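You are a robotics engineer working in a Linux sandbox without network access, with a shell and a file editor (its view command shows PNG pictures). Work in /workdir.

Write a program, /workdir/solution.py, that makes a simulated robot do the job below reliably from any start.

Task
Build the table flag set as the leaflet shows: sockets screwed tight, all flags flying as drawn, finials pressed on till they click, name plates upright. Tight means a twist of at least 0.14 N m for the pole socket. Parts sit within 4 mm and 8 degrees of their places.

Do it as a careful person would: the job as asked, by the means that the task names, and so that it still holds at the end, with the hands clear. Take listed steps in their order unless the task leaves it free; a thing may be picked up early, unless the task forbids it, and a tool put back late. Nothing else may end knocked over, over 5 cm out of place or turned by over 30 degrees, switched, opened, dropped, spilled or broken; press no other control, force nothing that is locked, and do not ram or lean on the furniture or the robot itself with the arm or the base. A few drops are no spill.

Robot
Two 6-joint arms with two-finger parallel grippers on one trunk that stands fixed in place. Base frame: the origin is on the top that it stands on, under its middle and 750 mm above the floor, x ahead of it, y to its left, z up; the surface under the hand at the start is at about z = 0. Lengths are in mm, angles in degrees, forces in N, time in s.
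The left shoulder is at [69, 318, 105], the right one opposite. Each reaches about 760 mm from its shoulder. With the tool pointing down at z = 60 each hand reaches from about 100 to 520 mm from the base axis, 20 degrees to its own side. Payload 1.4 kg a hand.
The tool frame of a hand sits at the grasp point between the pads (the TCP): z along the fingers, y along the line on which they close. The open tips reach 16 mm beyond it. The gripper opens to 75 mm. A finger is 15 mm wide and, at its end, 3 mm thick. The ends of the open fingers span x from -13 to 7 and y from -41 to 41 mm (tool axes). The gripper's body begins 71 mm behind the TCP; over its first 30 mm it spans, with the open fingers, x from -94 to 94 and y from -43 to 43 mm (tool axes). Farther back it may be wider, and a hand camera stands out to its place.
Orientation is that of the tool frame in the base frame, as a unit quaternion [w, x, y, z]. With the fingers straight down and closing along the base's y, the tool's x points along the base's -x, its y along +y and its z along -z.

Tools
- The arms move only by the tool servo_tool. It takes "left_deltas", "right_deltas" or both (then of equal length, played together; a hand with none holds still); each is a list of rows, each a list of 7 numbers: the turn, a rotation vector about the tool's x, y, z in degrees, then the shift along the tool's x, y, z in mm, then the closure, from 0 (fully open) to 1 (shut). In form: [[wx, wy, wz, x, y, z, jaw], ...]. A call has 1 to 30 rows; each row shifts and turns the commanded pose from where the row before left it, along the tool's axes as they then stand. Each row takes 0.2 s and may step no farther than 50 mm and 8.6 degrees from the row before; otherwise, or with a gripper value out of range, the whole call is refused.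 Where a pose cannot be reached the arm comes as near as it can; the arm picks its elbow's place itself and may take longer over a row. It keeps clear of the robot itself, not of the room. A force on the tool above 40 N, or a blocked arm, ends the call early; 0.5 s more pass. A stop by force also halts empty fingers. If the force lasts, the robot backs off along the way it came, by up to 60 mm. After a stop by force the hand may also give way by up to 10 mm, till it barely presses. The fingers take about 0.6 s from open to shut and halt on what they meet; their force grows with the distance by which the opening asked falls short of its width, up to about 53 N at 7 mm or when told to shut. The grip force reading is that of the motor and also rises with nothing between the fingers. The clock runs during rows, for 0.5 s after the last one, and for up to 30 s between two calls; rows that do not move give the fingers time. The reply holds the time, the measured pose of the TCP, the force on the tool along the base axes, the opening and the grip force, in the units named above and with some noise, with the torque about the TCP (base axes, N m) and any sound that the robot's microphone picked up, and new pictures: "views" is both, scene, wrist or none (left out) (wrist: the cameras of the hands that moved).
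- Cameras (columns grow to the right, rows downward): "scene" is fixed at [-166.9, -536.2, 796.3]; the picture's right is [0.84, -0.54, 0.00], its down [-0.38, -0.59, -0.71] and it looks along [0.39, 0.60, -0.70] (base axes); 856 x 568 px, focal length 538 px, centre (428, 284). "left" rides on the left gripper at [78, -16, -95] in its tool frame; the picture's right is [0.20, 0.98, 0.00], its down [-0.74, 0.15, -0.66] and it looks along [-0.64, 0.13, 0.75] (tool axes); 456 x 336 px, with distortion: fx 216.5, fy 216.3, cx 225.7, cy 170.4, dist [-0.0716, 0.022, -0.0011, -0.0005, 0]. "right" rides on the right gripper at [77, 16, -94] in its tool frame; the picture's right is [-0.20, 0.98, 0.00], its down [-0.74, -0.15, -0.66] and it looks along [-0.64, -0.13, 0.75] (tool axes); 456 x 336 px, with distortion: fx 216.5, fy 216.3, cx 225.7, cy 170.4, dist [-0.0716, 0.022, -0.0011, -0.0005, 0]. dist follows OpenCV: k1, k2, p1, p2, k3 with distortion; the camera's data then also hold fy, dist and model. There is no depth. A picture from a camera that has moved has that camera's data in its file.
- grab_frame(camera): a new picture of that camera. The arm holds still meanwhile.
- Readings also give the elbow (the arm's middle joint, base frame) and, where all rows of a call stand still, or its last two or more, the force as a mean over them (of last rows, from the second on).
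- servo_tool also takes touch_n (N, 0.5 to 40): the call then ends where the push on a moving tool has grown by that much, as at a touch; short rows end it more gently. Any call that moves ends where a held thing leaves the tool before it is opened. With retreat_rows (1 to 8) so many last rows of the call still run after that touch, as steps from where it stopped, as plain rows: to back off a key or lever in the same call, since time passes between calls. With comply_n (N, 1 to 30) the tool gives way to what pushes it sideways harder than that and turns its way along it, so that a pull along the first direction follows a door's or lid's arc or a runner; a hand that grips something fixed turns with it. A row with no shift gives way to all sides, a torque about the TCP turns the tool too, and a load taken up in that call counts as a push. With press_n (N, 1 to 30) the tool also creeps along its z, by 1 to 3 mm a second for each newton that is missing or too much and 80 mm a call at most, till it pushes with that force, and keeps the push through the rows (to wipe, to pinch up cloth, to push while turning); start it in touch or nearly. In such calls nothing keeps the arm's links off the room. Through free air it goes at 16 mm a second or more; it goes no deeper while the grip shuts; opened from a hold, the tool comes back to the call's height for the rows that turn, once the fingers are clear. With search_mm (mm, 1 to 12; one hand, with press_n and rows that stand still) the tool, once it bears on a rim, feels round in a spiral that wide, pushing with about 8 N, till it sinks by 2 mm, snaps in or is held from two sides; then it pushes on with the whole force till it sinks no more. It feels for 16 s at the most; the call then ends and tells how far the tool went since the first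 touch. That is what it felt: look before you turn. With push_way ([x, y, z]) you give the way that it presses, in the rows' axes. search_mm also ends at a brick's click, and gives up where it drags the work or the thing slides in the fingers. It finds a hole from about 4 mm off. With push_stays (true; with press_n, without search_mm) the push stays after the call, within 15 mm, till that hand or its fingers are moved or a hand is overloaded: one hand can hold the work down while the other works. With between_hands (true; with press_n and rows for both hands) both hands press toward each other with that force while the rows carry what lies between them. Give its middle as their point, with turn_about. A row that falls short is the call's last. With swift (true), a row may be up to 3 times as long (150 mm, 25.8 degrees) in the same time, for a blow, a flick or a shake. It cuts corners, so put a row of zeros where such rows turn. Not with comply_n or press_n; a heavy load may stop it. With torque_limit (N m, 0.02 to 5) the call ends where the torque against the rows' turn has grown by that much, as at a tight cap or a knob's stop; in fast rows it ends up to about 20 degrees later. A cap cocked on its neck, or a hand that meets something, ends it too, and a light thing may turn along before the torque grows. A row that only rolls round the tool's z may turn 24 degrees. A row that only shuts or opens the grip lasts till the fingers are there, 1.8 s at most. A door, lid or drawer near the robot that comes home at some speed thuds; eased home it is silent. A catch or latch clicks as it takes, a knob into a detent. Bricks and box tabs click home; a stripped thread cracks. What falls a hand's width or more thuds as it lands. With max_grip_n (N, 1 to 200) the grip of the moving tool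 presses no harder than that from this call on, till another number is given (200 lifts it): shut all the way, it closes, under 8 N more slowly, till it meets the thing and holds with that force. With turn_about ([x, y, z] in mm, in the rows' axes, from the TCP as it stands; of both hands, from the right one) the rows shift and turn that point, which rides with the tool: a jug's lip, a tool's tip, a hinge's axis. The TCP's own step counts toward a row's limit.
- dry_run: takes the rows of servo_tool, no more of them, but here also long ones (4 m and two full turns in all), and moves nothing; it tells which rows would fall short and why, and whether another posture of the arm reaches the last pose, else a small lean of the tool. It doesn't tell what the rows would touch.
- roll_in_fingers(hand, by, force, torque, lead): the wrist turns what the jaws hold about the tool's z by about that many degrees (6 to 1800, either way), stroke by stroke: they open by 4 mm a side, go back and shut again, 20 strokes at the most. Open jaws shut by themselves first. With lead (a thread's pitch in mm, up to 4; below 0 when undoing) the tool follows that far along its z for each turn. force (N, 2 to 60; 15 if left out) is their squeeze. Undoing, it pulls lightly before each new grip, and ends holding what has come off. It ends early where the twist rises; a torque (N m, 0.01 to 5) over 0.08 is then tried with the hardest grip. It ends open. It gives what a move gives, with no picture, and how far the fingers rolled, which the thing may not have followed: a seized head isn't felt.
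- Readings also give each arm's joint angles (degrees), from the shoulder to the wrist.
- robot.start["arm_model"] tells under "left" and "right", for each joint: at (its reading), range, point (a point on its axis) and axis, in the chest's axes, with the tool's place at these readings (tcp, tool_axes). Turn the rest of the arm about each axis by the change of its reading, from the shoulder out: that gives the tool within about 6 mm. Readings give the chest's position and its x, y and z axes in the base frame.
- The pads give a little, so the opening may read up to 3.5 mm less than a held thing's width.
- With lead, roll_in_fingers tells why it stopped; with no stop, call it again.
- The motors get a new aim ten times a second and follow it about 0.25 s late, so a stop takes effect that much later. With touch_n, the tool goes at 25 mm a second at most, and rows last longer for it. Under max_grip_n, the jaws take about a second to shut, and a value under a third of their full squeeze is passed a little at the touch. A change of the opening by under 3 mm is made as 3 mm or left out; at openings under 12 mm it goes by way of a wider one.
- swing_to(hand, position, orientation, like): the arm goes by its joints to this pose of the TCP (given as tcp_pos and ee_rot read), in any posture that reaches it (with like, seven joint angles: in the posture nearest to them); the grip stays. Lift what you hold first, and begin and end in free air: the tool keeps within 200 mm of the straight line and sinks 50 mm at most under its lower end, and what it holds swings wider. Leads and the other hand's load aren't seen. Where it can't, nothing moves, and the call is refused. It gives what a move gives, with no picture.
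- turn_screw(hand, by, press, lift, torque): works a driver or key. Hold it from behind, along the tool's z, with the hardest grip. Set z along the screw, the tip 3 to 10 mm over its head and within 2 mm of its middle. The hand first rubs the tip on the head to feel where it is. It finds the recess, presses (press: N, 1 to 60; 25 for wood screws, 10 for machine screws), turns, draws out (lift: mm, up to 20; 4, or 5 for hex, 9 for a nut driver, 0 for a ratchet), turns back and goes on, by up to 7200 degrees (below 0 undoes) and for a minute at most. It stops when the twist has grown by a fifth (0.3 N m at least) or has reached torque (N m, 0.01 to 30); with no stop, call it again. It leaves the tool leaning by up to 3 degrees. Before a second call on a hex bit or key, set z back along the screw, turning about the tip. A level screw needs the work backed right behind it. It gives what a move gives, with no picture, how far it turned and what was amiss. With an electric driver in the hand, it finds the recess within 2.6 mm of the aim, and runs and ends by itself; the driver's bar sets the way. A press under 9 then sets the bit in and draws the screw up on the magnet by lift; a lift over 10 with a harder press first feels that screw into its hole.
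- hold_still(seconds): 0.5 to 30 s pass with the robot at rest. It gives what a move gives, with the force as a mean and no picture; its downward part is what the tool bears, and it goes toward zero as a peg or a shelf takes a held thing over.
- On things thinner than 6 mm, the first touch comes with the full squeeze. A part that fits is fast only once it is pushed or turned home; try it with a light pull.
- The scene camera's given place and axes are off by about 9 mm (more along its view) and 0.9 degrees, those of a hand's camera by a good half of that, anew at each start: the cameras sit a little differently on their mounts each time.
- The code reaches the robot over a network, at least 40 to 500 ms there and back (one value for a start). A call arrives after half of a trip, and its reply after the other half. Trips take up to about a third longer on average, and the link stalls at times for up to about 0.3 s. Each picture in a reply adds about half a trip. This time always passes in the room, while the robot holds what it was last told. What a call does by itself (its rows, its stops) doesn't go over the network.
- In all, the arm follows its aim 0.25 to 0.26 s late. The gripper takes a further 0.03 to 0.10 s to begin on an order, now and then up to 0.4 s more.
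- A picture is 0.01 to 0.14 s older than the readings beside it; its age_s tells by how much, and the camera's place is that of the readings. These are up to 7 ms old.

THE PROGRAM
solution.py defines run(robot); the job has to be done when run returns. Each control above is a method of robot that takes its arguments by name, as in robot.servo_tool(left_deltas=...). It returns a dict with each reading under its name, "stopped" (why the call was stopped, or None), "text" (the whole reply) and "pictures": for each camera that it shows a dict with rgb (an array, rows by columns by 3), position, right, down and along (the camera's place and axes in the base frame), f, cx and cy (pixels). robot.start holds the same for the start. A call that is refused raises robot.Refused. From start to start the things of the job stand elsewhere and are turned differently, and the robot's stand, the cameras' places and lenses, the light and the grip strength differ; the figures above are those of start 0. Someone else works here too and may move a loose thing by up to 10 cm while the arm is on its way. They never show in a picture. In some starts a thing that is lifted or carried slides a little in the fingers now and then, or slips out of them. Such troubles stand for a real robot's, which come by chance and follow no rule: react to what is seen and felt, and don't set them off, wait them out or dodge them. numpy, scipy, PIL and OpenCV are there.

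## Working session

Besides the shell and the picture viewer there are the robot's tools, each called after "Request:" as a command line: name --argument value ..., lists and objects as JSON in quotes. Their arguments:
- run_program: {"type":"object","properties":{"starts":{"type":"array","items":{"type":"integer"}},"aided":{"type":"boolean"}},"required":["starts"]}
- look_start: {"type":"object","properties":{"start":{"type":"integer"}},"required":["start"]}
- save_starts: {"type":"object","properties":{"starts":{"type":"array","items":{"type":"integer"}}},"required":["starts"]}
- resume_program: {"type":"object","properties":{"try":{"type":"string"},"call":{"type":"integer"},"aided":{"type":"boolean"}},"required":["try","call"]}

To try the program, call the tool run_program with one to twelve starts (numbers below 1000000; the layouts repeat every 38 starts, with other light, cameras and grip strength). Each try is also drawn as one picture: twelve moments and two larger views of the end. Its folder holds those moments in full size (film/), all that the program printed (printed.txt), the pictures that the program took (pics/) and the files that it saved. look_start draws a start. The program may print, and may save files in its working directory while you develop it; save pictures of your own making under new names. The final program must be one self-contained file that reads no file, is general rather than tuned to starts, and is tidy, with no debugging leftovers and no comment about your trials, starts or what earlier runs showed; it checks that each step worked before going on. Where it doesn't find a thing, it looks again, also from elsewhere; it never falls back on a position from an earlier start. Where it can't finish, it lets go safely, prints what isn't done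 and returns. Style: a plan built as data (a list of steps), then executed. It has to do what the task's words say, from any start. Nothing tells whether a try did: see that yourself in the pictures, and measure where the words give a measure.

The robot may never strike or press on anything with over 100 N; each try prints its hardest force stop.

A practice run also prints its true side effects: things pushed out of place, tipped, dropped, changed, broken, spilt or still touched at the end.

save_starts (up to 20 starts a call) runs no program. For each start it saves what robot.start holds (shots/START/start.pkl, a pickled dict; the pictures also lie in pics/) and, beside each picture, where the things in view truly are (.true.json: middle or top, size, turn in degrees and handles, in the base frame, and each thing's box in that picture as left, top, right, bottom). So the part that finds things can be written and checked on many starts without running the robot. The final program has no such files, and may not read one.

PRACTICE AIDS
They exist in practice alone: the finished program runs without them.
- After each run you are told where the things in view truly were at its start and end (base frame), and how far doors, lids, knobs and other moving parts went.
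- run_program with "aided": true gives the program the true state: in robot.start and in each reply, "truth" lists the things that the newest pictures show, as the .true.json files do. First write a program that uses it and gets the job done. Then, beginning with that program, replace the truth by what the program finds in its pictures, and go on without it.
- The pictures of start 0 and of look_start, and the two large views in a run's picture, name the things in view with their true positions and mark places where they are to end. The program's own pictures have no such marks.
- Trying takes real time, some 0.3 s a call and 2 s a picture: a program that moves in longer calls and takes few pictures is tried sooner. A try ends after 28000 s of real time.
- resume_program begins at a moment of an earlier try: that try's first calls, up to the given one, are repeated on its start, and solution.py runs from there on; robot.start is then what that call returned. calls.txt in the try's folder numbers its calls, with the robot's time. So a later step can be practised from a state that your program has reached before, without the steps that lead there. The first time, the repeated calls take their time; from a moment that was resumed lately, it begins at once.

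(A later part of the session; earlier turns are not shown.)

```bash
cd /workdir && cat src/e_calibration.py src/g_planning.py src/h_parts.py
```

```text
# ---------------------------------------------------------------- calibration

class Build:
    """How one arm and its camera truly stand, given what its motors read.

    The values are joint zero errors, bending under weight, gear play, and small errors of the arm's foot and hand."""
    USUAL = np.array([0] * 6 + [0, 0.04, 0.1, 0.2, 0.85, 0.05] + [0.14, 0.02, 0.02, 0.05, 0.06, 0.05] + [0, 0, -2, 0, -0.9, 0] + [0, 0, -1.1, 0, 0, 0])
    SPREAD = np.array([1, 1, 1, 3, 2, 2] + [0.01, 0.04, 0.08, 0.15, 0.4, 0.3] + [0.04] * 6
                      + [2, 3, 2, 0.4, 0.4, 0.01] + [0.5, 0.1, 0.5, 0.25, 0.25, 0.25])

    def __init__(self, side, mount, values=USUAL):
        self.side, self.mount, self.values = side, mount, values
        self.zero, self.bending, self.play, foot, hand = np.split(values, 5)
        self.root = shift(60, 300 * side) @ twist(foot)
        self.tool = TOOL @ shift(*hand[:3])
        self.camera = shift(z=TIP) @ twist(np.r_[0, 0, 0, hand[3:]]) @ shift(z=-TIP) @ mount

    def true_joints(self, read, way, weight=None):
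        return read + self.zero + self.bending * (weight_torques(read) if weight is None else weight) - self.play * way

    def read_joints(self, true, way):
        return true - self.zero - self.bending * weight_torques(true - self.zero) + self.play * way


def table_image(view, low, scale, height=8.0):
    """The homography from pixels of a plan of the table (scale pixels a mm, from the corner low) to the view's pixels."""
    to_camera = inverse(view.camera) @ shift(low[0], low[1], height)
    lens = np.array([[FOCAL, 0, CENTRE[0]], [0, FOCAL, CENTRE[1]], [0, 0, 1]])
    return lens @ to_camera[:3, [0, 1, 3]] @ np.diag([1 / scale, 1 / scale, 1])


def find_features(view):
    """Rays and codes of features, found in the picture itself and in the picture laid flat on the table."""
    sift = cv2.SIFT_create(900, contrastThreshold=0.012, enable_precise_upscale=True)
    grey, usable = cv2.cvtColor(view.rgb, cv2.COLOR_RGB2GRAY), view.open_area(5).astype(np.uint8)
    grey = cv2.convertScaleAbs(grey, alpha=150 / np.median(grey[usable > 0]))
    ahead = view.camera[:2, 3] + 150 * view.camera[:2, Z]
    warp, size = table_image(view, ahead - 330, 0.7), (460, 460)
    plan, plan_usable = (cv2.warpPerspective(a, warp, size, flags=cv2.INTER_LINEAR | cv2.WARP_INVERSE_MAP) for a in (grey, usable))
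    plan_usable[(np.dstack([*np.meshgrid(np.arange(460), np.arange(460)), np.ones(size)]) @ warp[2]) < 50] = 0
    rays, codes = [np.zeros((0, 2))], [np.zeros((0, 128), np.float32)]
    for image, mask, back in ((grey, usable, np.eye(3)), (plan, cv2.erode(plan_usable, np.ones((7, 7), np.uint8)), warp)):
        points, found = sift.detectAndCompute(image, mask)
        if points:
            rays.append(to_rays(cv2.perspectiveTransform(np.array([[p.pt for p in points]]), back)[0])[:, :2])
            codes.append(np.sqrt(found / found.sum(1, keepdims=True)))
    return np.concatenate(rays), np.concatenate(codes)


def match_features(features, cameras, doubt):
    """Features that several cameras see, if those point right to within doubt degrees.

    Gives each sighting's view, feature and ray."""
    ways = [unit(np.column_stack([rays, np.ones(len(rays))]) @ camera[:3, :3].T) for (rays, _), camera in zip(features, cameras)]
    firsts = np.cumsum([0] + [len(way) for way in ways])
    pairs = [np.zeros((0, 2), int)]
    for i, j in itertools.combinations(range(len(cameras)), 2):
        if min(len(ways[i]), len(ways[j])) < 20 or cameras[i][:3, Z] @ cameras[j][:3, Z] < -0.2:
            continue
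        alike = features[i][1] @ features[j][1].T
        nearest, mine = alike.argmax(1), np.arange(len(alike))
        best = alike[mine, nearest]
        mutual = alike.max(0)[nearest] <= best
        alike[mine, nearest] = 0
        baseline, theirs = unit(cameras[j][:3, 3] - cameras[i][:3, 3]), ways[j][nearest]
        aside = np.degrees(np.abs((unit(np.cross(ways[i], baseline)) * theirs).sum(1)))
        meeting = (ways[i] - theirs) @ baseline > -np.radians(doubt)
        clear = (1 - best) < (0.6 if doubt > 2 else 0.85) * (1 - alike.max(1))
        mine = np.flatnonzero(mutual & clear & meeting & (aside < doubt) & (best > 0.88))
        if doubt > 2 and len(mine) >= 12:
            agree = cv2.findEssentialMat(features[i][0][mine], features[j][0][nearest[mine]], np.eye(3), cv2.RANSAC, 0.99, 1 / FOCAL, 200)[1]
            mine = mine[:0] if agree is None else mine[agree[:, 0] > 0]
        if len(mine) >= (11 if doubt > 2 else 5):
            pairs.append(np.column_stack([firsts[i] + mine, firsts[j] + nearest[mine]]))
    pairs = np.concatenate(pairs)
    graph = sparse.coo_matrix((np.ones(len(pairs)), pairs.T), (firsts[-1], firsts[-1]))
    feature = csgraph.connected_components(graph, directed=False)[1]
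    view = np.repeat(np.arange(len(cameras)), np.diff(firsts))
    sightings = np.bincount(feature)
    distinct = np.bincount(np.unique(np.column_stack([feature, view]), axis=0)[:, 0])
    good = ((sightings >= 2) & (sightings == distinct))[feature]
    return view[good], np.unique(feature[good], return_inverse=True)[1], np.concatenate([rays for rays, _ in features])[good]


def sum_by(index, values):
    out = np.zeros((index.max() + 1,) + values.shape[1:])
    np.add.at(out, index, values)
    return out


def cross_rays(cameras, feature, rays):
    """The point nearest to all rays of each feature."""
    ways = unit(np.einsum("nij,nj->ni", cameras[:, :3, :3], np.column_stack([rays, np.ones(len(rays))])))
    across = np.eye(3) - ways[:, :, None] * ways[:, None]
    points = np.linalg.solve(sum_by(feature, across) + 1e-9 * np.eye(3), sum_by(feature, across @ cameras[:, :3, 3:]))[..., 0]
    first = np.unique(feature, return_index=True)[1]
    depth = ((points - cameras[first, :3, 3]) * ways[first]).sum(1)
    return np.where(((depth < 100) | (depth > 3000))[:, None], cameras[first, :3, 3] + 1000 * ways[first], points)


def adjust_bundle(cameras_of, values, spread, scales, view, feature, rays):
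    """The values (about 0, give or take spread) with which the cameras agree best on the features.

    Also gives the features' places and how far (pixels) each sighting misses."""
    points = cross_rays(cameras_of(values)[view], feature, rays)
    shape = (6 * len(cameras_of(values)), 3 * len(points))
    cells = [a.ravel() for a in np.broadcast_arrays(6 * view[:, None, None] + np.arange(6)[:, None], 3 * feature[:, None, None] + np.arange(3))]
    for scale in scales:
        cameras = cameras_of(values)
        effect = np.stack([offset(cameras_of(values + 1e-3 * step), cameras).ravel() for step in np.diag(spread)], 1) / (1e-3 * spread)
        reach, axes = points[feature] - cameras[view, :3, 3], cameras[view, :3, :3]
        local = np.einsum("nij,ni->nj", axes, reach)
        depth = np.maximum(local[:, 2:], 30)
        miss = (local[:, :2] / depth - rays) * FOCAL
        weight = ((local[:, 2] > 30) / np.hypot(scale, length(miss)))[:, None, None]
        by_point = np.concatenate([np.broadcast_to(np.eye(2), (len(view), 2, 2)), -(local[:, :2] / depth)[..., None]], 2)
        by_point = by_point * weight * FOCAL / depth[..., None] @ np.swapaxes(axes, 1, 2)
        by_camera = np.concatenate([-by_point, np.radians(np.cross(by_point, reach[:, None]))], 2)
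        point_t, camera_t, error = np.swapaxes(by_point, 1, 2), np.swapaxes(by_camera, 1, 2), miss[..., None] * weight
        damping = np.eye(3) / (0.3 * length(points - (300, 0, 200)) + 50)[:, None, None] ** 2
        point_give = np.linalg.inv(sum_by(feature, point_t @ by_point) + damping)
        point_pull = sum_by(feature, point_t @ error)
        own, own_pull = np.zeros((len(cameras), 6, 6)), np.zeros((len(cameras), 6, 1))
        np.add.at(own, view, camera_t @ by_camera)
        np.add.at(own_pull, view, camera_t @ error)
        tie = camera_t @ by_point
        ties, eased = (sparse.csr_matrix((block.ravel(), cells), shape) for block in (tie, tie @ point_give[feature]))
        stiffness = sparse.block_diag(list(own)).toarray() - (eased @ ties.T).toarray()
        pull = own_pull.ravel() - eased @ point_pull.ravel()
        step = -np.linalg.solve(effect.T @ stiffness @ effect + np.diag(spread ** -2.0), effect.T @ pull + values / spread ** 2)
        values = values + step
        points = points - (point_give @ (point_pull + (ties.T @ (effect @ step)).reshape(-1, 3, 1)))[..., 0]
    return values, points, length(miss)


def find_mount(side, views):
    """The camera's pose on the gripper, from where the open fingers show in pictures taken with them."""
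    stated = twist((77.7, -16.1, -94.7, -34.35, -27.96, 74.7) if side > 0 else (77.7, 16.1, -94.7, -29.48, -36.21, 96.83))
    view = copy.copy(views[0])
    view.rgb = np.median([v.rgb for v in views], 0).astype(np.uint8)
    view.camera, view.gains, view.covers = stated, np.ones(3, np.float32), [(box((-70, 12), (-70, 70), (-50, -36)), np.eye(4))]
    fingers = [Solid(piece.corners + (0, way * OPENING / 2, 0), "grip") for way in (1, -1) for piece in FINGER_PIECES[way][:2]]
    slack = (6, 4, 7, 0.2, 0.2, 0.2)
    fits = [fit_outline(fingers, pose(position=stated[:3, :3] @ guess), [view], slack, reaches=(9, 5, 3), prior=np.eye(4), sway=0.01)
            for guess in itertools.product((-5, 0, 5), (-5, 0, 5), (-16, -8, 0, 8, 16))]
    best = max(fits, key=lambda fit: fit.support)
    return inverse(fit_outline(fingers, best.pose, [view], slack, reaches=(3, 2, 2), prior=np.eye(4), sway=0.01).pose) @ stated


def fit_builds(builds, views):
    """Builds for both arms that make the views agree, and the points of the room that were matched."""
    features = [find_features(view) for view in views]
    read, way = np.array([v.read for v in views]), np.array([v.way for v in views])
    weight, side = weight_torques(read), np.array([v.side for v in views])

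    def builds_of(values):
        return [Build(b.side, b.mount, Build.USUAL + part) for b, part in zip(builds, np.split(values, len(builds)))]

    def cameras_of(values):
        cameras = np.zeros((len(views), 4, 4))
        for b in builds_of(values):
            own = side == b.side
            cameras[own] = links(b.root, b.true_joints(read[own], way[own], weight[own]), b.tool)[:, 6] @ b.camera
        return cameras

    values, spread = np.zeros(len(builds) * len(Build.SPREAD)), np.tile(Build.SPREAD, len(builds))
    for doubt, scales in ((10, (25, 20, 15, 10, 8, 5, 4, 3, 2, 1.5, 1.5, 1)), (1, (3, 2, 1.5, 1, 0.8, 0.7, 0.7, 0.7))):
        view, feature, rays = match_features(features, cameras_of(values), doubt)
        if len(view) < 200:
            raise Trouble("too few features are seen to calibrate the arms")
        values, points, miss = adjust_bundle(cameras_of, values, spread, scales, view, feature, rays)
    if np.median(miss) > 1.2:
        raise Trouble("the pictures don't agree on how the arms stand")
    return builds_of(values), points[np.bincount(feature, miss < 1.2) >= 3], float(np.median(miss))


# ---------------------------------------------------------------- keeping clear

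FAR = 30.0  # clearances beyond this all count the same
TRAVEL_MARGIN = 14.0
JOINT_WEIGHTS = np.array([1.3, 1.3, 1.1, 1, 1, 0.9])


def gap_to_things(balls, things):
    """For each set of balls (..., n, 4), the least gap to the table and the things."""
    flat = balls.reshape(-1, 4)
    gaps = np.minimum(flat[:, 2] - flat[:, 3], FAR)
    lows, highs = (flat[:, :3] - flat[:, 3:] - FAR).T.copy(), (flat[:, :3] + flat[:, 3:] + FAR).T.copy()
    low_all, high_all = lows.min(1), highs.max(1)
    for thing in things:
        low, high = thing.bounds()
        if (low < high_all).all() and (high > low_all).all():
            near = np.flatnonzero(np.all([(lows[k] < high[k]) & (highs[k] > low[k]) for k in range(3)], 0))
            if len(near):
                gaps[near] = np.minimum(gaps[near], thing.distance(flat[near, :3]) - flat[near, 3])
    return gaps.reshape(balls.shape[:-1]).min(-1)


def gap_between(some, others):
    apart = length(some[..., :, None, :3] - others[..., None, :, :3]) - some[..., :, None, 3] - others[..., None, :, 3]
    return apart.min((-1, -2))


class Space:
    """The room that one arm has: things stand in it, and the other arm keeps still in the given posture."""

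    def __init__(self, arm, things, other, other_joints, hand):
        self.arm, self.things, self.hand = arm, things, hand
        rough = other.hand(other.width)[2 * len(FINGER_BALLS) - 1:]
        self.other = np.concatenate([other.body(other_joints), moved_balls(other.frames(other_joints)[6], np.concatenate([rough, FINGER_HULL]))])

    def clearance(self, q):
        q = np.atleast_2d(q)
        if len(q) > 400:
            return np.concatenate([self.clearance(part) for part in np.array_split(q, len(q) // 300)])
        tool, body = self.arm.frames(q)[:, 6], self.arm.body(q)
        hand = moved_balls(tool, self.hand)
        gaps = gap_to_things(np.concatenate([hand, body[:, 4:]], 1), self.things)
        rough = np.concatenate([hand[:, 2 * len(FINGER_BALLS)::2], hand[:, 2 * len(FINGER_BALLS) + len(HAND_BALLS)][:, None],
                                moved_balls(tool, FINGER_HULL)], 1)
        gaps = np.minimum(gaps, gap_between(rough, body[:, :12]) - 4)
        return np.minimum(gaps, gap_between(np.concatenate([rough, body[:, 6:]], 1), self.other) - 10)

    def route(self, start, goal):
        """Postures through which the arm gets from start to goal in straight lines of its joints, or None."""
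        ends = np.array([start, goal])
        end_tools, end_gaps = self.arm.frames(ends)[:, 6], self.clearance(ends)

        def slack(q):
            tools = self.arm.frames(q)[:, 6]
            away = length(tools[:, None, :3, 3] - end_tools[:, :3, 3]) + 50 * length(tools[:, None, :3, Z] - end_tools[:, :3, Z])
            return self.clearance(q) - np.minimum(TRAVEL_MARGIN, (end_gaps - 1.5 + 0.12 * away).min(1))

        def open_way(a, b):
            return slack(np.linspace(a, b, int(np.abs(a - b).max() / 1.6) + 3)).min() >= 0

        if open_way(start, goal):
            return [goal]
        rng = np.random.default_rng(0)
        for count in (60, 220):
            rises = [nudge(tool, np.r_[back * -tool[:3, Z] + up * UP, 0, 0, 0]) for tool in end_tools
                     for back, up in ((0, 35), (0, 80), (0, 140), (40, 0), (90, 0), (40, 60), (90, 120))]
            share = rng.choice([0, 1, 0.5, 0.25, 0.75], (count, 1))
            strewn = start + share * (goal - start) + rng.normal(size=(count, 6)) * rng.choice([6, 14, 28], (count, 1)) - (0, 12, 0, 6, 0, 0)
            stops = np.concatenate([np.nan_to_num(self.arm.solve(np.array(rises)), nan=999), strewn])
            stops = stops[length(stops) < 900]
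            stops = np.clip(stops, JOINT_LOW + self.arm.build.zero + 3, JOINT_HIGH + self.arm.build.zero - 3)
            stops = np.concatenate([ends, stops[slack(stops) >= 1]])
            costs, checked = length((stops[:, None] - stops) * JOINT_WEIGHTS) + 25, set()
            costs[0, 1] = costs[1, 0] = 0
            for _ in range(count):
                previous = csgraph.dijkstra(costs, indices=0, return_predecessors=True)[1]
                if previous[1] < 0:
                    break
                chain = [1]
                while chain[-1]:
                    chain.append(previous[chain[-1]])
                for a, b in zip(chain, chain[1:]):
                    if (a, b) not in checked and not open_way(stops[a], stops[b]):
                        costs[a, b] = costs[b, a] = 0
                        break
                    checked.add((a, b))
                else:
                    return list(stops[chain[-2::-1]])
        return None


# ---------------------------------------------------------------- the set's parts
# A part's frame sits at the middle of its foot, z up. The base's x runs to the right as the leaflet shows it.

BASE_TOP, STUD_TOP, SLOT_TOP, BOARD_TOP, HOLDER_TOP = 18.0, 31.0, 28.0, 8.0, 34.0
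STUDS = ((-135, 18), (-30, 18), (75, 18))
SLOTS = ((-95, -30), (110, -30))
HOLDERS = ((-60, 70), (0, 70), (60, 70))
RACKS = ((0, -90), (0, -55))
BASE = Kind("base", [box((-164.4, 164.4), (-44.4, 44.4), (0.8, BASE_TOP), "mahogany")]
            + [lathe([(BASE_TOP, 2.7), (STUD_TOP, 2.7)], "steel", at) for at in STUDS]
            + [box((x - 48.4, x + 48.4), (y - 6.7, y + 6.7), (BASE_TOP, SLOT_TOP), "brass") for x, y in SLOTS], ("mahogany", "brass"))
SLAB = box((-99.4, 99.4), (-109.6, 109.6), (0, BOARD_TOP), "wood")
BOARD = Kind("board", [SLAB], ("wood",))
POLE_BOARD = Kind("pole board", [SLAB] + [lathe([(BOARD_TOP, 10), (HOLDER_TOP, 10)], None, at) for at in HOLDERS], ("wood",))
FLAG_BOARD = Kind("flag board", [SLAB] + [lathe([(BOARD_TOP, 4), (33, 4)], None, (x, 83)) for x in (-60, 0, 60)]
                  + [box((x - 50, x + 50), (y - 7, y + 7), (BOARD_TOP, 18)) for x, y in RACKS], ("wood",))
SOCKET = Kind("socket", [lathe([(0, 13.5), (14, 13.5)], "brass"), lathe([(14, 8.65), (38, 8.65)], "brass")],
              ("brass",), ((0, 0), (0, 101), (0, 180)))
FINIAL = Kind("finial", [lathe([(0, 7.15), (9, 7.2), (12, 7.75), (15, 7.6), (18, 6.2), (27.5, 0.3)], "brass")],
              ("brass",), ((0, 0), (0, 86), (0, 106)))
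POLE = Kind("pole", [lathe([(0, 3.85), (157, 3.85), (158, 3.1)], "steel"), lathe([(78.6, 6.4), (82.8, 6.4)], "steel")])


def flag(name, bands, emblem=None):
    """A flag from its bands as (bottom, top, colour) and its emblem as (x, z, half width, half height, colour)."""
    solids = [lathe([(0, 7.3), (60, 7.3)], "pale")] + [box((7, 90.8), (-0.6, 0.6), band[:2], band[2]) for band in bands]
    if emblem:
        x, z, wide, high, colour = emblem
        solids.append(Solid([(x + wide * np.cos(a), y, z + high * np.sin(a)) for a in np.radians(range(0, 360, 30)) for y in (-0.7, 0.7)], colour))
    return Kind(name, solids, tuple(dict.fromkeys(solid.colour for solid in solids[1:] + solids[:1])), ((0, 0), (90, 0), (-90, 0)))


FLAGS = (flag("Chinese flag", [(2, 58, "red")], (21, 44.5, 5, 5, "brass")),
         flag("office flag", [(10.5, 58, "blue"), (6.5, 10.5, "brass"), (2, 6.5, "blue")], (48.5, 36, 17, 14, "pale")),
         flag("German flag", [(20.7, 39.3, "red"), (2, 20.7, "brass"), (39.3, 58, "black")]))
PLATES = (Kind("China plate", [box((-44.7, 44.7), (-1.9, 1.9), (0, 34.2), "brass")], ("brass",)),
          Kind("Germany plate", [box((-44.7, 44.7), (-1.9, 1.9), (0, 34.2), "steel")]))

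HEAP = Solid([(15 + long * np.cos(a), wide * np.sin(a), z) for z, long, wide in ((45, 135, 100), (95, 120, 90), (150, 60, 50))
              for a in np.radians(range(0, 360, 30))])
TRAY = Kind("laundry tray", [box((-145.5, 145.5), (-109.5, 109.5), (0, 61), "grey"), HEAP])
LEAFLET = Kind("leaflet", [box((-230, 230), (0, 325), (-25, 3))])
```

```bash
cd /workdir && cat src/h_search.py src/i_cell.py
```

```text
# ---------------------------------------------------------------- finding things

SHOWY = (BASE, SOCKET, FINIAL, TRAY, *FLAGS, *PLATES)


def best_views(views, point, radius, count):
    """Views that show much of a ball round a point, from near and from different sides."""
    ball = point + radius * np.array([(0, 0, 0), (1, 0, 0), (-1, 0, 0), (0, 1, 0), (0, -1, 0), (0, 0, 0.3)])
    ways = np.array([view.camera[:3, 3] - point for view in views])
    worth, chosen = np.array([view.shows(ball) for view in views]) / (length(ways) + radius), []
    least = 0.2 * worth.max()
    while len(chosen) < count and worth.max() > least:
        chosen.append(worth.argmax())
        worth *= 1 - 0.4 * ramp(unit(ways) @ unit(ways[chosen[-1]]), 0.9, 1)
        worth[chosen[-1]] = 0
    return [views[k] for k in chosen]


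def colour_spots(views, colour, height, width, low, high):
    """The places at that height, best first, where the views agree on a patch of the colour up to that wide."""
    step = max(2.5, width / 12)
    points = np.dstack(np.broadcast_arrays(*np.meshgrid(np.arange(low[0], high[0], step), np.arange(low[1], high[1], step)), float(height)))
    total, voters = 0, 1e-3
    for view in views:
        weight = (200 / (length(points - view.camera[:3, 3]) + 50)) ** 3
        votes, say = view.votes(colour, view.pixels(points))
        total, voters = total + weight * votes, voters + weight * say
    share = cv2.GaussianBlur(np.float32(ramp(total / voters, -0.6, 0.8) * (voters > 0.03)), (0, 0), width / step / 3.5)
    patch = cv2.morphologyEx(share, cv2.MORPH_TOPHAT, np.ones((int(3 * width / step) | 1,) * 2, np.uint8))
    peaks = (patch >= cv2.dilate(patch, np.ones((int(width / step) | 1,) * 2, np.uint8))) & (patch > 0.04)
    return points[peaks][np.argsort(-patch[peaks])]


def agreement(kind, poses, views, stride=1):
    """For each pose, how well the views show the kind's colours where its surface would be; about 1 at best."""
    total, weights = 0, 1e-9
    for view in views:
        to_camera, votes, voters, whole = inverse(view.camera) @ poses, 0, 0, 1e-9
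        for colour, skin in kind.skin.items():
            local, normals = carry(to_camera, skin[::stride, :3]), skin[::stride, 3:] @ np.swapaxes(to_camera[:, :3, :3], 1, 2)
            facing = np.maximum(-np.einsum("nij,nij->ni", normals, local), 0) / length(local) * stride / kind.area
            vote, say = view.votes(colour, to_pixels(local))
            votes, voters, whole = votes + (facing * vote).sum(1), voters + (facing * say).sum(1), whole + facing.sum(1)
        weight = 200 / length(view.camera[:3, 3] - poses[:, :3, 3].mean(0))
        total = total + weight * np.maximum(votes, -0.3 * voters)
        weights = weights + weight * (0.2 * whole + 0.8 * voters) * (0.8 + 0.2 / whole)
    return total / weights


def rough_poses(kind, spot, views):
    """A few resting poses near a spot that go best with the colours in the views, and the best one's agreement."""
    reach = kind.size.max()
    steps = np.linspace(-0.35, 0.35, 3 if reach < 50 else 6) * min(reach, 120)
    x, y, z, yaw, rest = grid(steps, steps, (0, BOARD_TOP)[:1 + (reach < 150)], np.arange(0, 360, 20 if reach < 50 else 12), range(len(kind.rests)))
    poses = shift(spot[0] + x, spot[1] + y, z) @ turn(Z, yaw) @ kind.rests[rest]
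    hopeful = np.argsort(-agreement(kind, poses, views[:4], stride=4 if reach < 50 else 12))[:400]
    poses, groups = poses[hopeful], (rest * 4 + yaw // 90)[hopeful]
    scores = agreement(kind, poses, views, stride=2)
    order = np.argsort(-scores)
    return scores.max(), poses[order[np.sort(np.unique(groups[order], return_index=True)[1])[:6]]]


def match_colours(kind, poses, views):
    """The best three of the poses, each moved about till it goes best with the colours in the views."""
    reach, tilts, rng = kind.size.max(), 0.6 * (len(kind.rests) > 1), np.random.default_rng(0)
    spread = np.r_[np.array([1, 1, max(tilts, 0.15)]) * min(reach / 7, 12), np.array([tilts, tilts, 1]) * min(12, 900 / reach)]
    poses = poses @ shift(*kind.middle)
    for count, scale in zip(np.linspace(6, 3, 12).astype(int), np.geomspace(1, 0.08, 12)):
        poses = poses[:count]
        moves = rng.normal(size=(len(poses), 30, 6)) * (rng.random((len(poses), 30, 6)) < 0.5) * spread * scale
        moves[:, 0] = 0
        tried = nudge(poses[:, None], moves)
        tried[..., 2, 3] -= np.minimum(carry(tried, kind.corners - kind.middle)[..., 2].min(-1) + 3, 0)
        scores = agreement(kind, tried.reshape(-1, 4, 4) @ shift(*-kind.middle), views, 1 + (scale > 0.3)).reshape(len(poses), -1)
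        poses = tried[np.arange(len(poses)), scores.argmax(1)][np.argsort(-scores.max(1))]
    return poses @ shift(*-kind.middle)


def fit_thing(kind, start, views, others, slack=None, reaches=(7, 4, 3, 2)):
    """The thing with its outline fitted to the views, scored from 0 to about 1 by edges and colours."""
    slack = (5, 5, 5) + (min(15, 800 / kind.size.max()),) * 3 if slack is None else slack
    near = [other for other in others if other.distance(carry(start, [kind.middle]))[0] < 200 and other.kind is not LEAFLET]
    fit = fit_outline(kind.solids, start, views, slack, [piece for other in near for piece in other.pieces()], reaches)
    colours = agreement(kind, fit.pose[None], views)[0] if kind.colours else fit.support
    return Thing(kind, fit.pose, float(np.sqrt(fit.support * max(colours, 0.01)) * ramp(fit.count, 0, 30)))


def right_way_round(thing, views, others):
    """The best of the poses in which a thing with much the same outline could be lying."""
    if thing.kind in FLAGS:
        flips = [shift(49, 0, 30) @ turn(axis, 180) @ shift(-49, 0, -30) for axis in (X, Y, Z)]
    elif thing.kind in (BASE, BOARD):
        flips = [turn(Z, 180 if thing.kind is BASE else 90)]
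    else:
        flips = [shift(*thing.kind.middle) @ turn(X, 180) @ shift(*-thing.kind.middle)]
    return max([thing] + [fit_thing(thing.kind, thing.pose @ flip, views, others) for flip in flips], key=lambda other: other.score)


def search(kind, views, low, high, others, count=1):
    """Things of a kind that the views show between two corners of the table, the likeliest first; the others are known."""
    reach = kind.size.max()
    views = [view.without([other for other in others if other.kind in SHOWY]) for view in views]
    heights, seeds, found = carry(kind.rests, [kind.middle])[:, 0, 2] + BOARD_TOP / 2, [], []
    for height in (heights.min(), heights.max()) if np.ptp(heights) > 10 else (heights.mean(),):
        for colour in kind.colours[:1 + (kind is FLAGS[2])]:
            for spot in colour_spots(views, colour, height, 0.6 * reach, low, high)[:2 * count + 2]:
                near = best_views(views, spot, 0.3 * reach, 6 if reach < 50 else 9)
                if near:
                    seeds.append((*rough_poses(kind, spot, near), near))
    for score, poses, near in sorted(seeds, key=lambda seed: -seed[0])[:2 * count + 1]:
        if score > 0 and all(thing.score < 0.6 or thing.distance(carry(poses[0], [kind.middle]))[0] > 4 for thing in found):
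            best = max((fit_thing(kind, start, near, others) for start in match_colours(kind, poses, near)), key=lambda thing: thing.score)
            found.append(right_way_round(best, near, others))
    found.sort(key=lambda thing: -thing.score)
    return [thing for k, thing in enumerate(found) if all(length(thing.middle() - better.middle()) > 0.4 * reach for better in found[:k])][:count]


def find_tray(views):
    """The tray of laundry, if there is one: its heap shows by its colour, its walls by their edges."""
    for spot in colour_spots(views, "brass", 95, 170, (60, -900), (800, 900))[:1]:
        near, heap = best_views(views, spot, 100, 9), [(HEAP, shift(spot[0] - 10, spot[1] + 15))]
        fits = [fit_outline(TRAY.solids[:1], shift(spot[0] + x, spot[1] + y), near, (20, 20, 2, 0.3, 0.3, 5), heap, (12, 8, 5, 3, 2))
                for x, y in zip(*grid((-15, 5, 25), (0, 20, 40)))]
        yield Thing(TRAY, max(fits, key=lambda fit: fit.support).pose)


def find_leaflet(points):
    """The leaflet, as the steep plane that holds most of the matched points beyond the work."""
    points = points[(points[:, 2] > 15) & (points[:, 2] < 400) & (points[:, 0] > 330) & (points[:, 0] < 800) & (np.abs(points[:, 1]) < 650)]
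    if len(points) < 30:
        return
    a, b, c = points[np.random.default_rng(0).integers(len(points), size=(3, 3000))]
    normals = unit(np.cross(b - a, c - a))
    on = (np.abs(points @ normals.T - (normals * a).sum(1)) < 4) & (np.abs(normals[:, 2]) < 0.7) & (length(normals) > 0.5)
    points = points[on[:, on.sum(0).argmax()]]
    middle = points.mean(0)
    front = np.linalg.svd(points - middle, full_matrices=False)[2][2]
    front *= -np.sign(front[0])
    across = unit(np.cross(UP, front))
    up = np.cross(front, across)
    along = (points - middle) @ across
    along = along[np.abs(along - np.median(along)) < 300]
    yield Thing(LEAFLET, pose(np.column_stack([across, up, front]), middle + across * np.percentile(along, (2, 98)).mean() - up * middle[2] / up[2]))


def levelling(flat_things):
    """The change of frame that puts the feet of these things on z = 0."""
    feet = np.concatenate([carry(thing.pose, np.column_stack(grid((-1, 1), (-1, 1), [0])) * thing.kind.size * 0.4) for thing in flat_things])
    slope_x, slope_y, height = np.linalg.lstsq(np.column_stack([feet[:, :2], np.ones(len(feet))]), feet[:, 2], rcond=None)[0]
    return twist((0, 0, -height, -np.degrees(slope_y), np.degrees(slope_x), 0))


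# ---------------------------------------------------------------- the work cell

# Joint angles of the left arm; the right arm takes them mirrored.
PARKED = (30, -25, 85, 70, 0, 0)
SURVEY = ((42, -41, 109, 82, 9, 39), (63, -22, 107, 71, -5, 91), (2, -12, 104, 81, -37, 80), (-57, -21, 107, 74, -23, 103),
          (-35, 22, 62, 62, 15, 35), (-35, -25, 105, 75, 0, -15), (-66, 34, 34, 76, -41, -102), (-50, 1, 121, -13, -29, -101),
          (-62, -3, 92, 60, -6, -100), (-56, -33, 105, 79, -2, -93), (0, -35, 105, 80, 0, 0), (5, 5, 80, 66, -8, -30),
          (9, -11, 102, 80, 34, -104), (70, -16, 111, 72, 46, -97))
MAST = obstacle("mast", [Solid([(x + dx, y, z) for x, z in ((0, 0), (0, 80), (-330, 620)) for dx in (-45, 45) for y in (-45, 45)])])
FEET = [obstacle("arm foot", [box((-40, 40), (-102, 102), (0, 20))], shift(60, 300 * side)) for side in SIDES.values()]
UNSEEN = obstacle("room not yet seen", [box((215, 600), (130, 900), (0, 185)), box((140, 600), (-900, 900), (0, 120)),
                                     Solid([(x, y, z) for y in (-500, 600) for x, z in ((455, 0), (540, 330), (800, 0), (800, 330))])])


def mirrored(posture, side):
    return np.array(posture, float) * (side, 1, 1, 1, side, side)


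class Cell:
    """Both arms and what is known to stand around them."""

    def __init__(self, robot):
        self.robot = robot
        self.arms = [Arm(robot, name) for name in SIDES]
        self.things = [MAST, *FEET, UNSEEN]
        self.busy, self.views = None, []
        self.rng = np.random.default_rng(1)

    def other(self, arm):
        return self.arms[1 - self.arms.index(arm)]

    def space(self, arm, hand=None, skip=()):
        """The arm's room once the other arm is parked, unless that one is busy where it is."""
        other = self.other(arm)
        things = [thing for thing in self.things if thing not in skip and thing is not arm.held and thing is not other.held]
        posture = other.joints if other is self.busy else mirrored(PARKED, other.side)
        return Space(arm, things, other, posture, arm.hand(max(arm.width, arm.opening)) if hand is None else hand)

    def all(self, *kinds):
        return [thing for thing in self.things if thing.kind in kinds]

    def others(self, *but):
        return [thing for thing in self.things if thing not in but and thing is not UNSEEN]

    def park(self, arm):
        posture = mirrored(PARKED, arm.side)
        if np.abs(arm.joints - posture).max() > 7:
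            other, space = self.other(arm), self.space(arm)
            self.take_route(arm, Space(arm, space.things, other, other.joints, space.hand), posture)

    def go(self, arm, posture, opening=None):
        """Takes an arm to a posture through free air; the fingers go to the opening on the way."""
        if self.other(arm) is not self.busy:
            self.park(self.other(arm))
        space = self.space(arm, None if opening is None else arm.hand(max(opening, arm.width)))
        self.take_route(arm, space, posture, opening)

    def take_route(self, arm, space, posture, opening=None):
        stops = space.route(arm.joints, posture)
        if stops is None:
            raise Trouble(f"the {arm.name} arm finds no free way")
        if not arm.aim_known and space.clearance(arm.joints)[0] > 8:
            arm.renew_aim()
        arm.opening = arm.opening if opening is None else opening
        arm.travel(stops)
        if not arm.aim_known and space.clearance(arm.joints)[0] > 8:
            arm.renew_aim()
            arm.travel([posture])

    def rise(self, arm):
        """Takes an arm straight up out of whatever stands round it, before anything has been seen."""
        start = arm.tool
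        outward = np.cross(unit((start[:3, 3] - arm.build.root[:3, 3]) * (1, 1, 0)), UP)
        tools = np.array([nudge(start, np.r_[(z - start[2, 3]) * UP, outward * np.interp(z, (start[2, 3], 145, 250), (0, 3, 36))])
                          for z in np.linspace(start[2, 3], 250, 9)[1:]])
        path = arm.solve(tools)
        arm.opening = OPENING
        arm.follow(path[np.isfinite(path).all(1)], free=False)
        arm.renew_aim()

    def calibrate(self):
        """Looks round with both hands, finds how the arms truly stand, and gives the points of the room that were matched."""
        for arm in self.arms:
            self.rise(arm)
        views = []
        for arm in self.arms:
            own = []
            for posture in SURVEY:
                self.go(arm, mirrored(posture, arm.side))
                own.append(arm.look())
            arm.build = Build(arm.side, find_mount(arm.side, own))
            for view in own:
                arm.place_view(view)
            views += own
        builds, points, miss = fit_builds([arm.build for arm in self.arms], views)
        print(f"arms calibrated on {len(points)} points, {miss:.2f} pixels off")
        for arm, build in zip(self.arms, builds):
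            arm.build = build
            arm.gains = table_gains([arm.place_view(view) for view in views if view.side == arm.side])
        self.views = views
        self.change_frame(np.eye(4))
        return points

    def change_frame(self, change, things=()):
        for arm in self.arms:
            arm.build.root = change @ arm.build.root
            for view in self.views:
                if view.side == arm.side:
                    arm.place_view(view)
        for thing in things:
            thing.pose = change @ thing.pose

    def sight_lines(self, eyes, point, skip=()):
        """Which of the eyes have a free line of sight to the point."""
        free = np.ones(len(eyes), bool)
        for thing in self.things:
            if thing not in skip and thing is not UNSEEN:
                back = inverse(thing.pose)
                start = carry(back, [point])[0]
                for solid in thing.kind.solids:
                    if solid.distance(start) > 1:
                        free &= solid.entry(start, carry(back, eyes) - start) > 1
        return free

    def look_at(self, point, distance, arms=None, skip=(), apart_from=(), elevation=55):
        """A picture of a point from about that distance, from another side than the given views."""
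        choices = []
        for arm in arms or [a for a in self.arms if a is not self.busy]:
            count = 1500
            swing = np.degrees(np.arctan2(*(point - arm.build.root[:3, 3])[1::-1]))
            pitch, tip, roll, out, across, farther = self.rng.uniform((95, -65, -110, -75, -25, 0.85), (205, 65, 110, -35, 25, 1.5), (count, 6)).T
            tools = turn(Z, swing) @ turn(Y, pitch) @ turn(X, tip) @ turn(Z, roll)
            eye = arm.build.camera[:3, 3]
            ways = unit(np.column_stack([out, across * 0.6, np.full(count, 45.0)]) + (45, 0, 0) - eye)
            rays = np.einsum("nij,nj->ni", tools[:, :3, :3], ways)
            eyes = point - rays * distance * farther[:, None]
            tools[:, :3, 3] = eyes - tools[:, :3, :3] @ eye
            postures = arm.solve(tools)
            costs = (np.abs(postures - arm.joints).max(1) / 60 + 3 * np.abs(farther - 1)
                     + np.abs(np.degrees(np.arcsin(-rays[:, 2])) - elevation) / 25)
            for view in apart_from:
                costs += 4 * ramp(rays @ unit(point - view.camera[:3, 3]), 0.6, 1)
            good = np.flatnonzero((arm.leeway(postures) > 3) & self.sight_lines(eyes, point, skip))
            good = good[np.argsort(costs[good])][:250]
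            if len(good):
                good = good[self.space(arm).clearance(postures[good]) > TRAVEL_MARGIN]
            choices += [(costs[k], arm, postures[k]) for k in good[:2]]
        for _, arm, posture in sorted(choices, key=lambda choice: choice[0]):
            try:
                self.go(arm, posture)
                return arm.look()
            except Trouble as trouble:
                print(trouble)
        raise Trouble("no camera gets to see the place")


def table_gains(views):
    """The factors that make the table top neutral grey in one camera's pictures."""
    spots = np.column_stack(grid(np.arange(110, 450, 12), np.arange(-600, 600, 12), [0]))
    colours = np.concatenate([sample(view.rgb, pixels[None])[0] for view in views
                              for pixels in [to_pixels(carry(inverse(view.camera), spots))]]).astype(float)
    colours = colours[(colours.min(1) > 70) & (colours[:, 2] > 0.78 * colours[:, 0])]
    return 150 / np.median(colours, 0)
```

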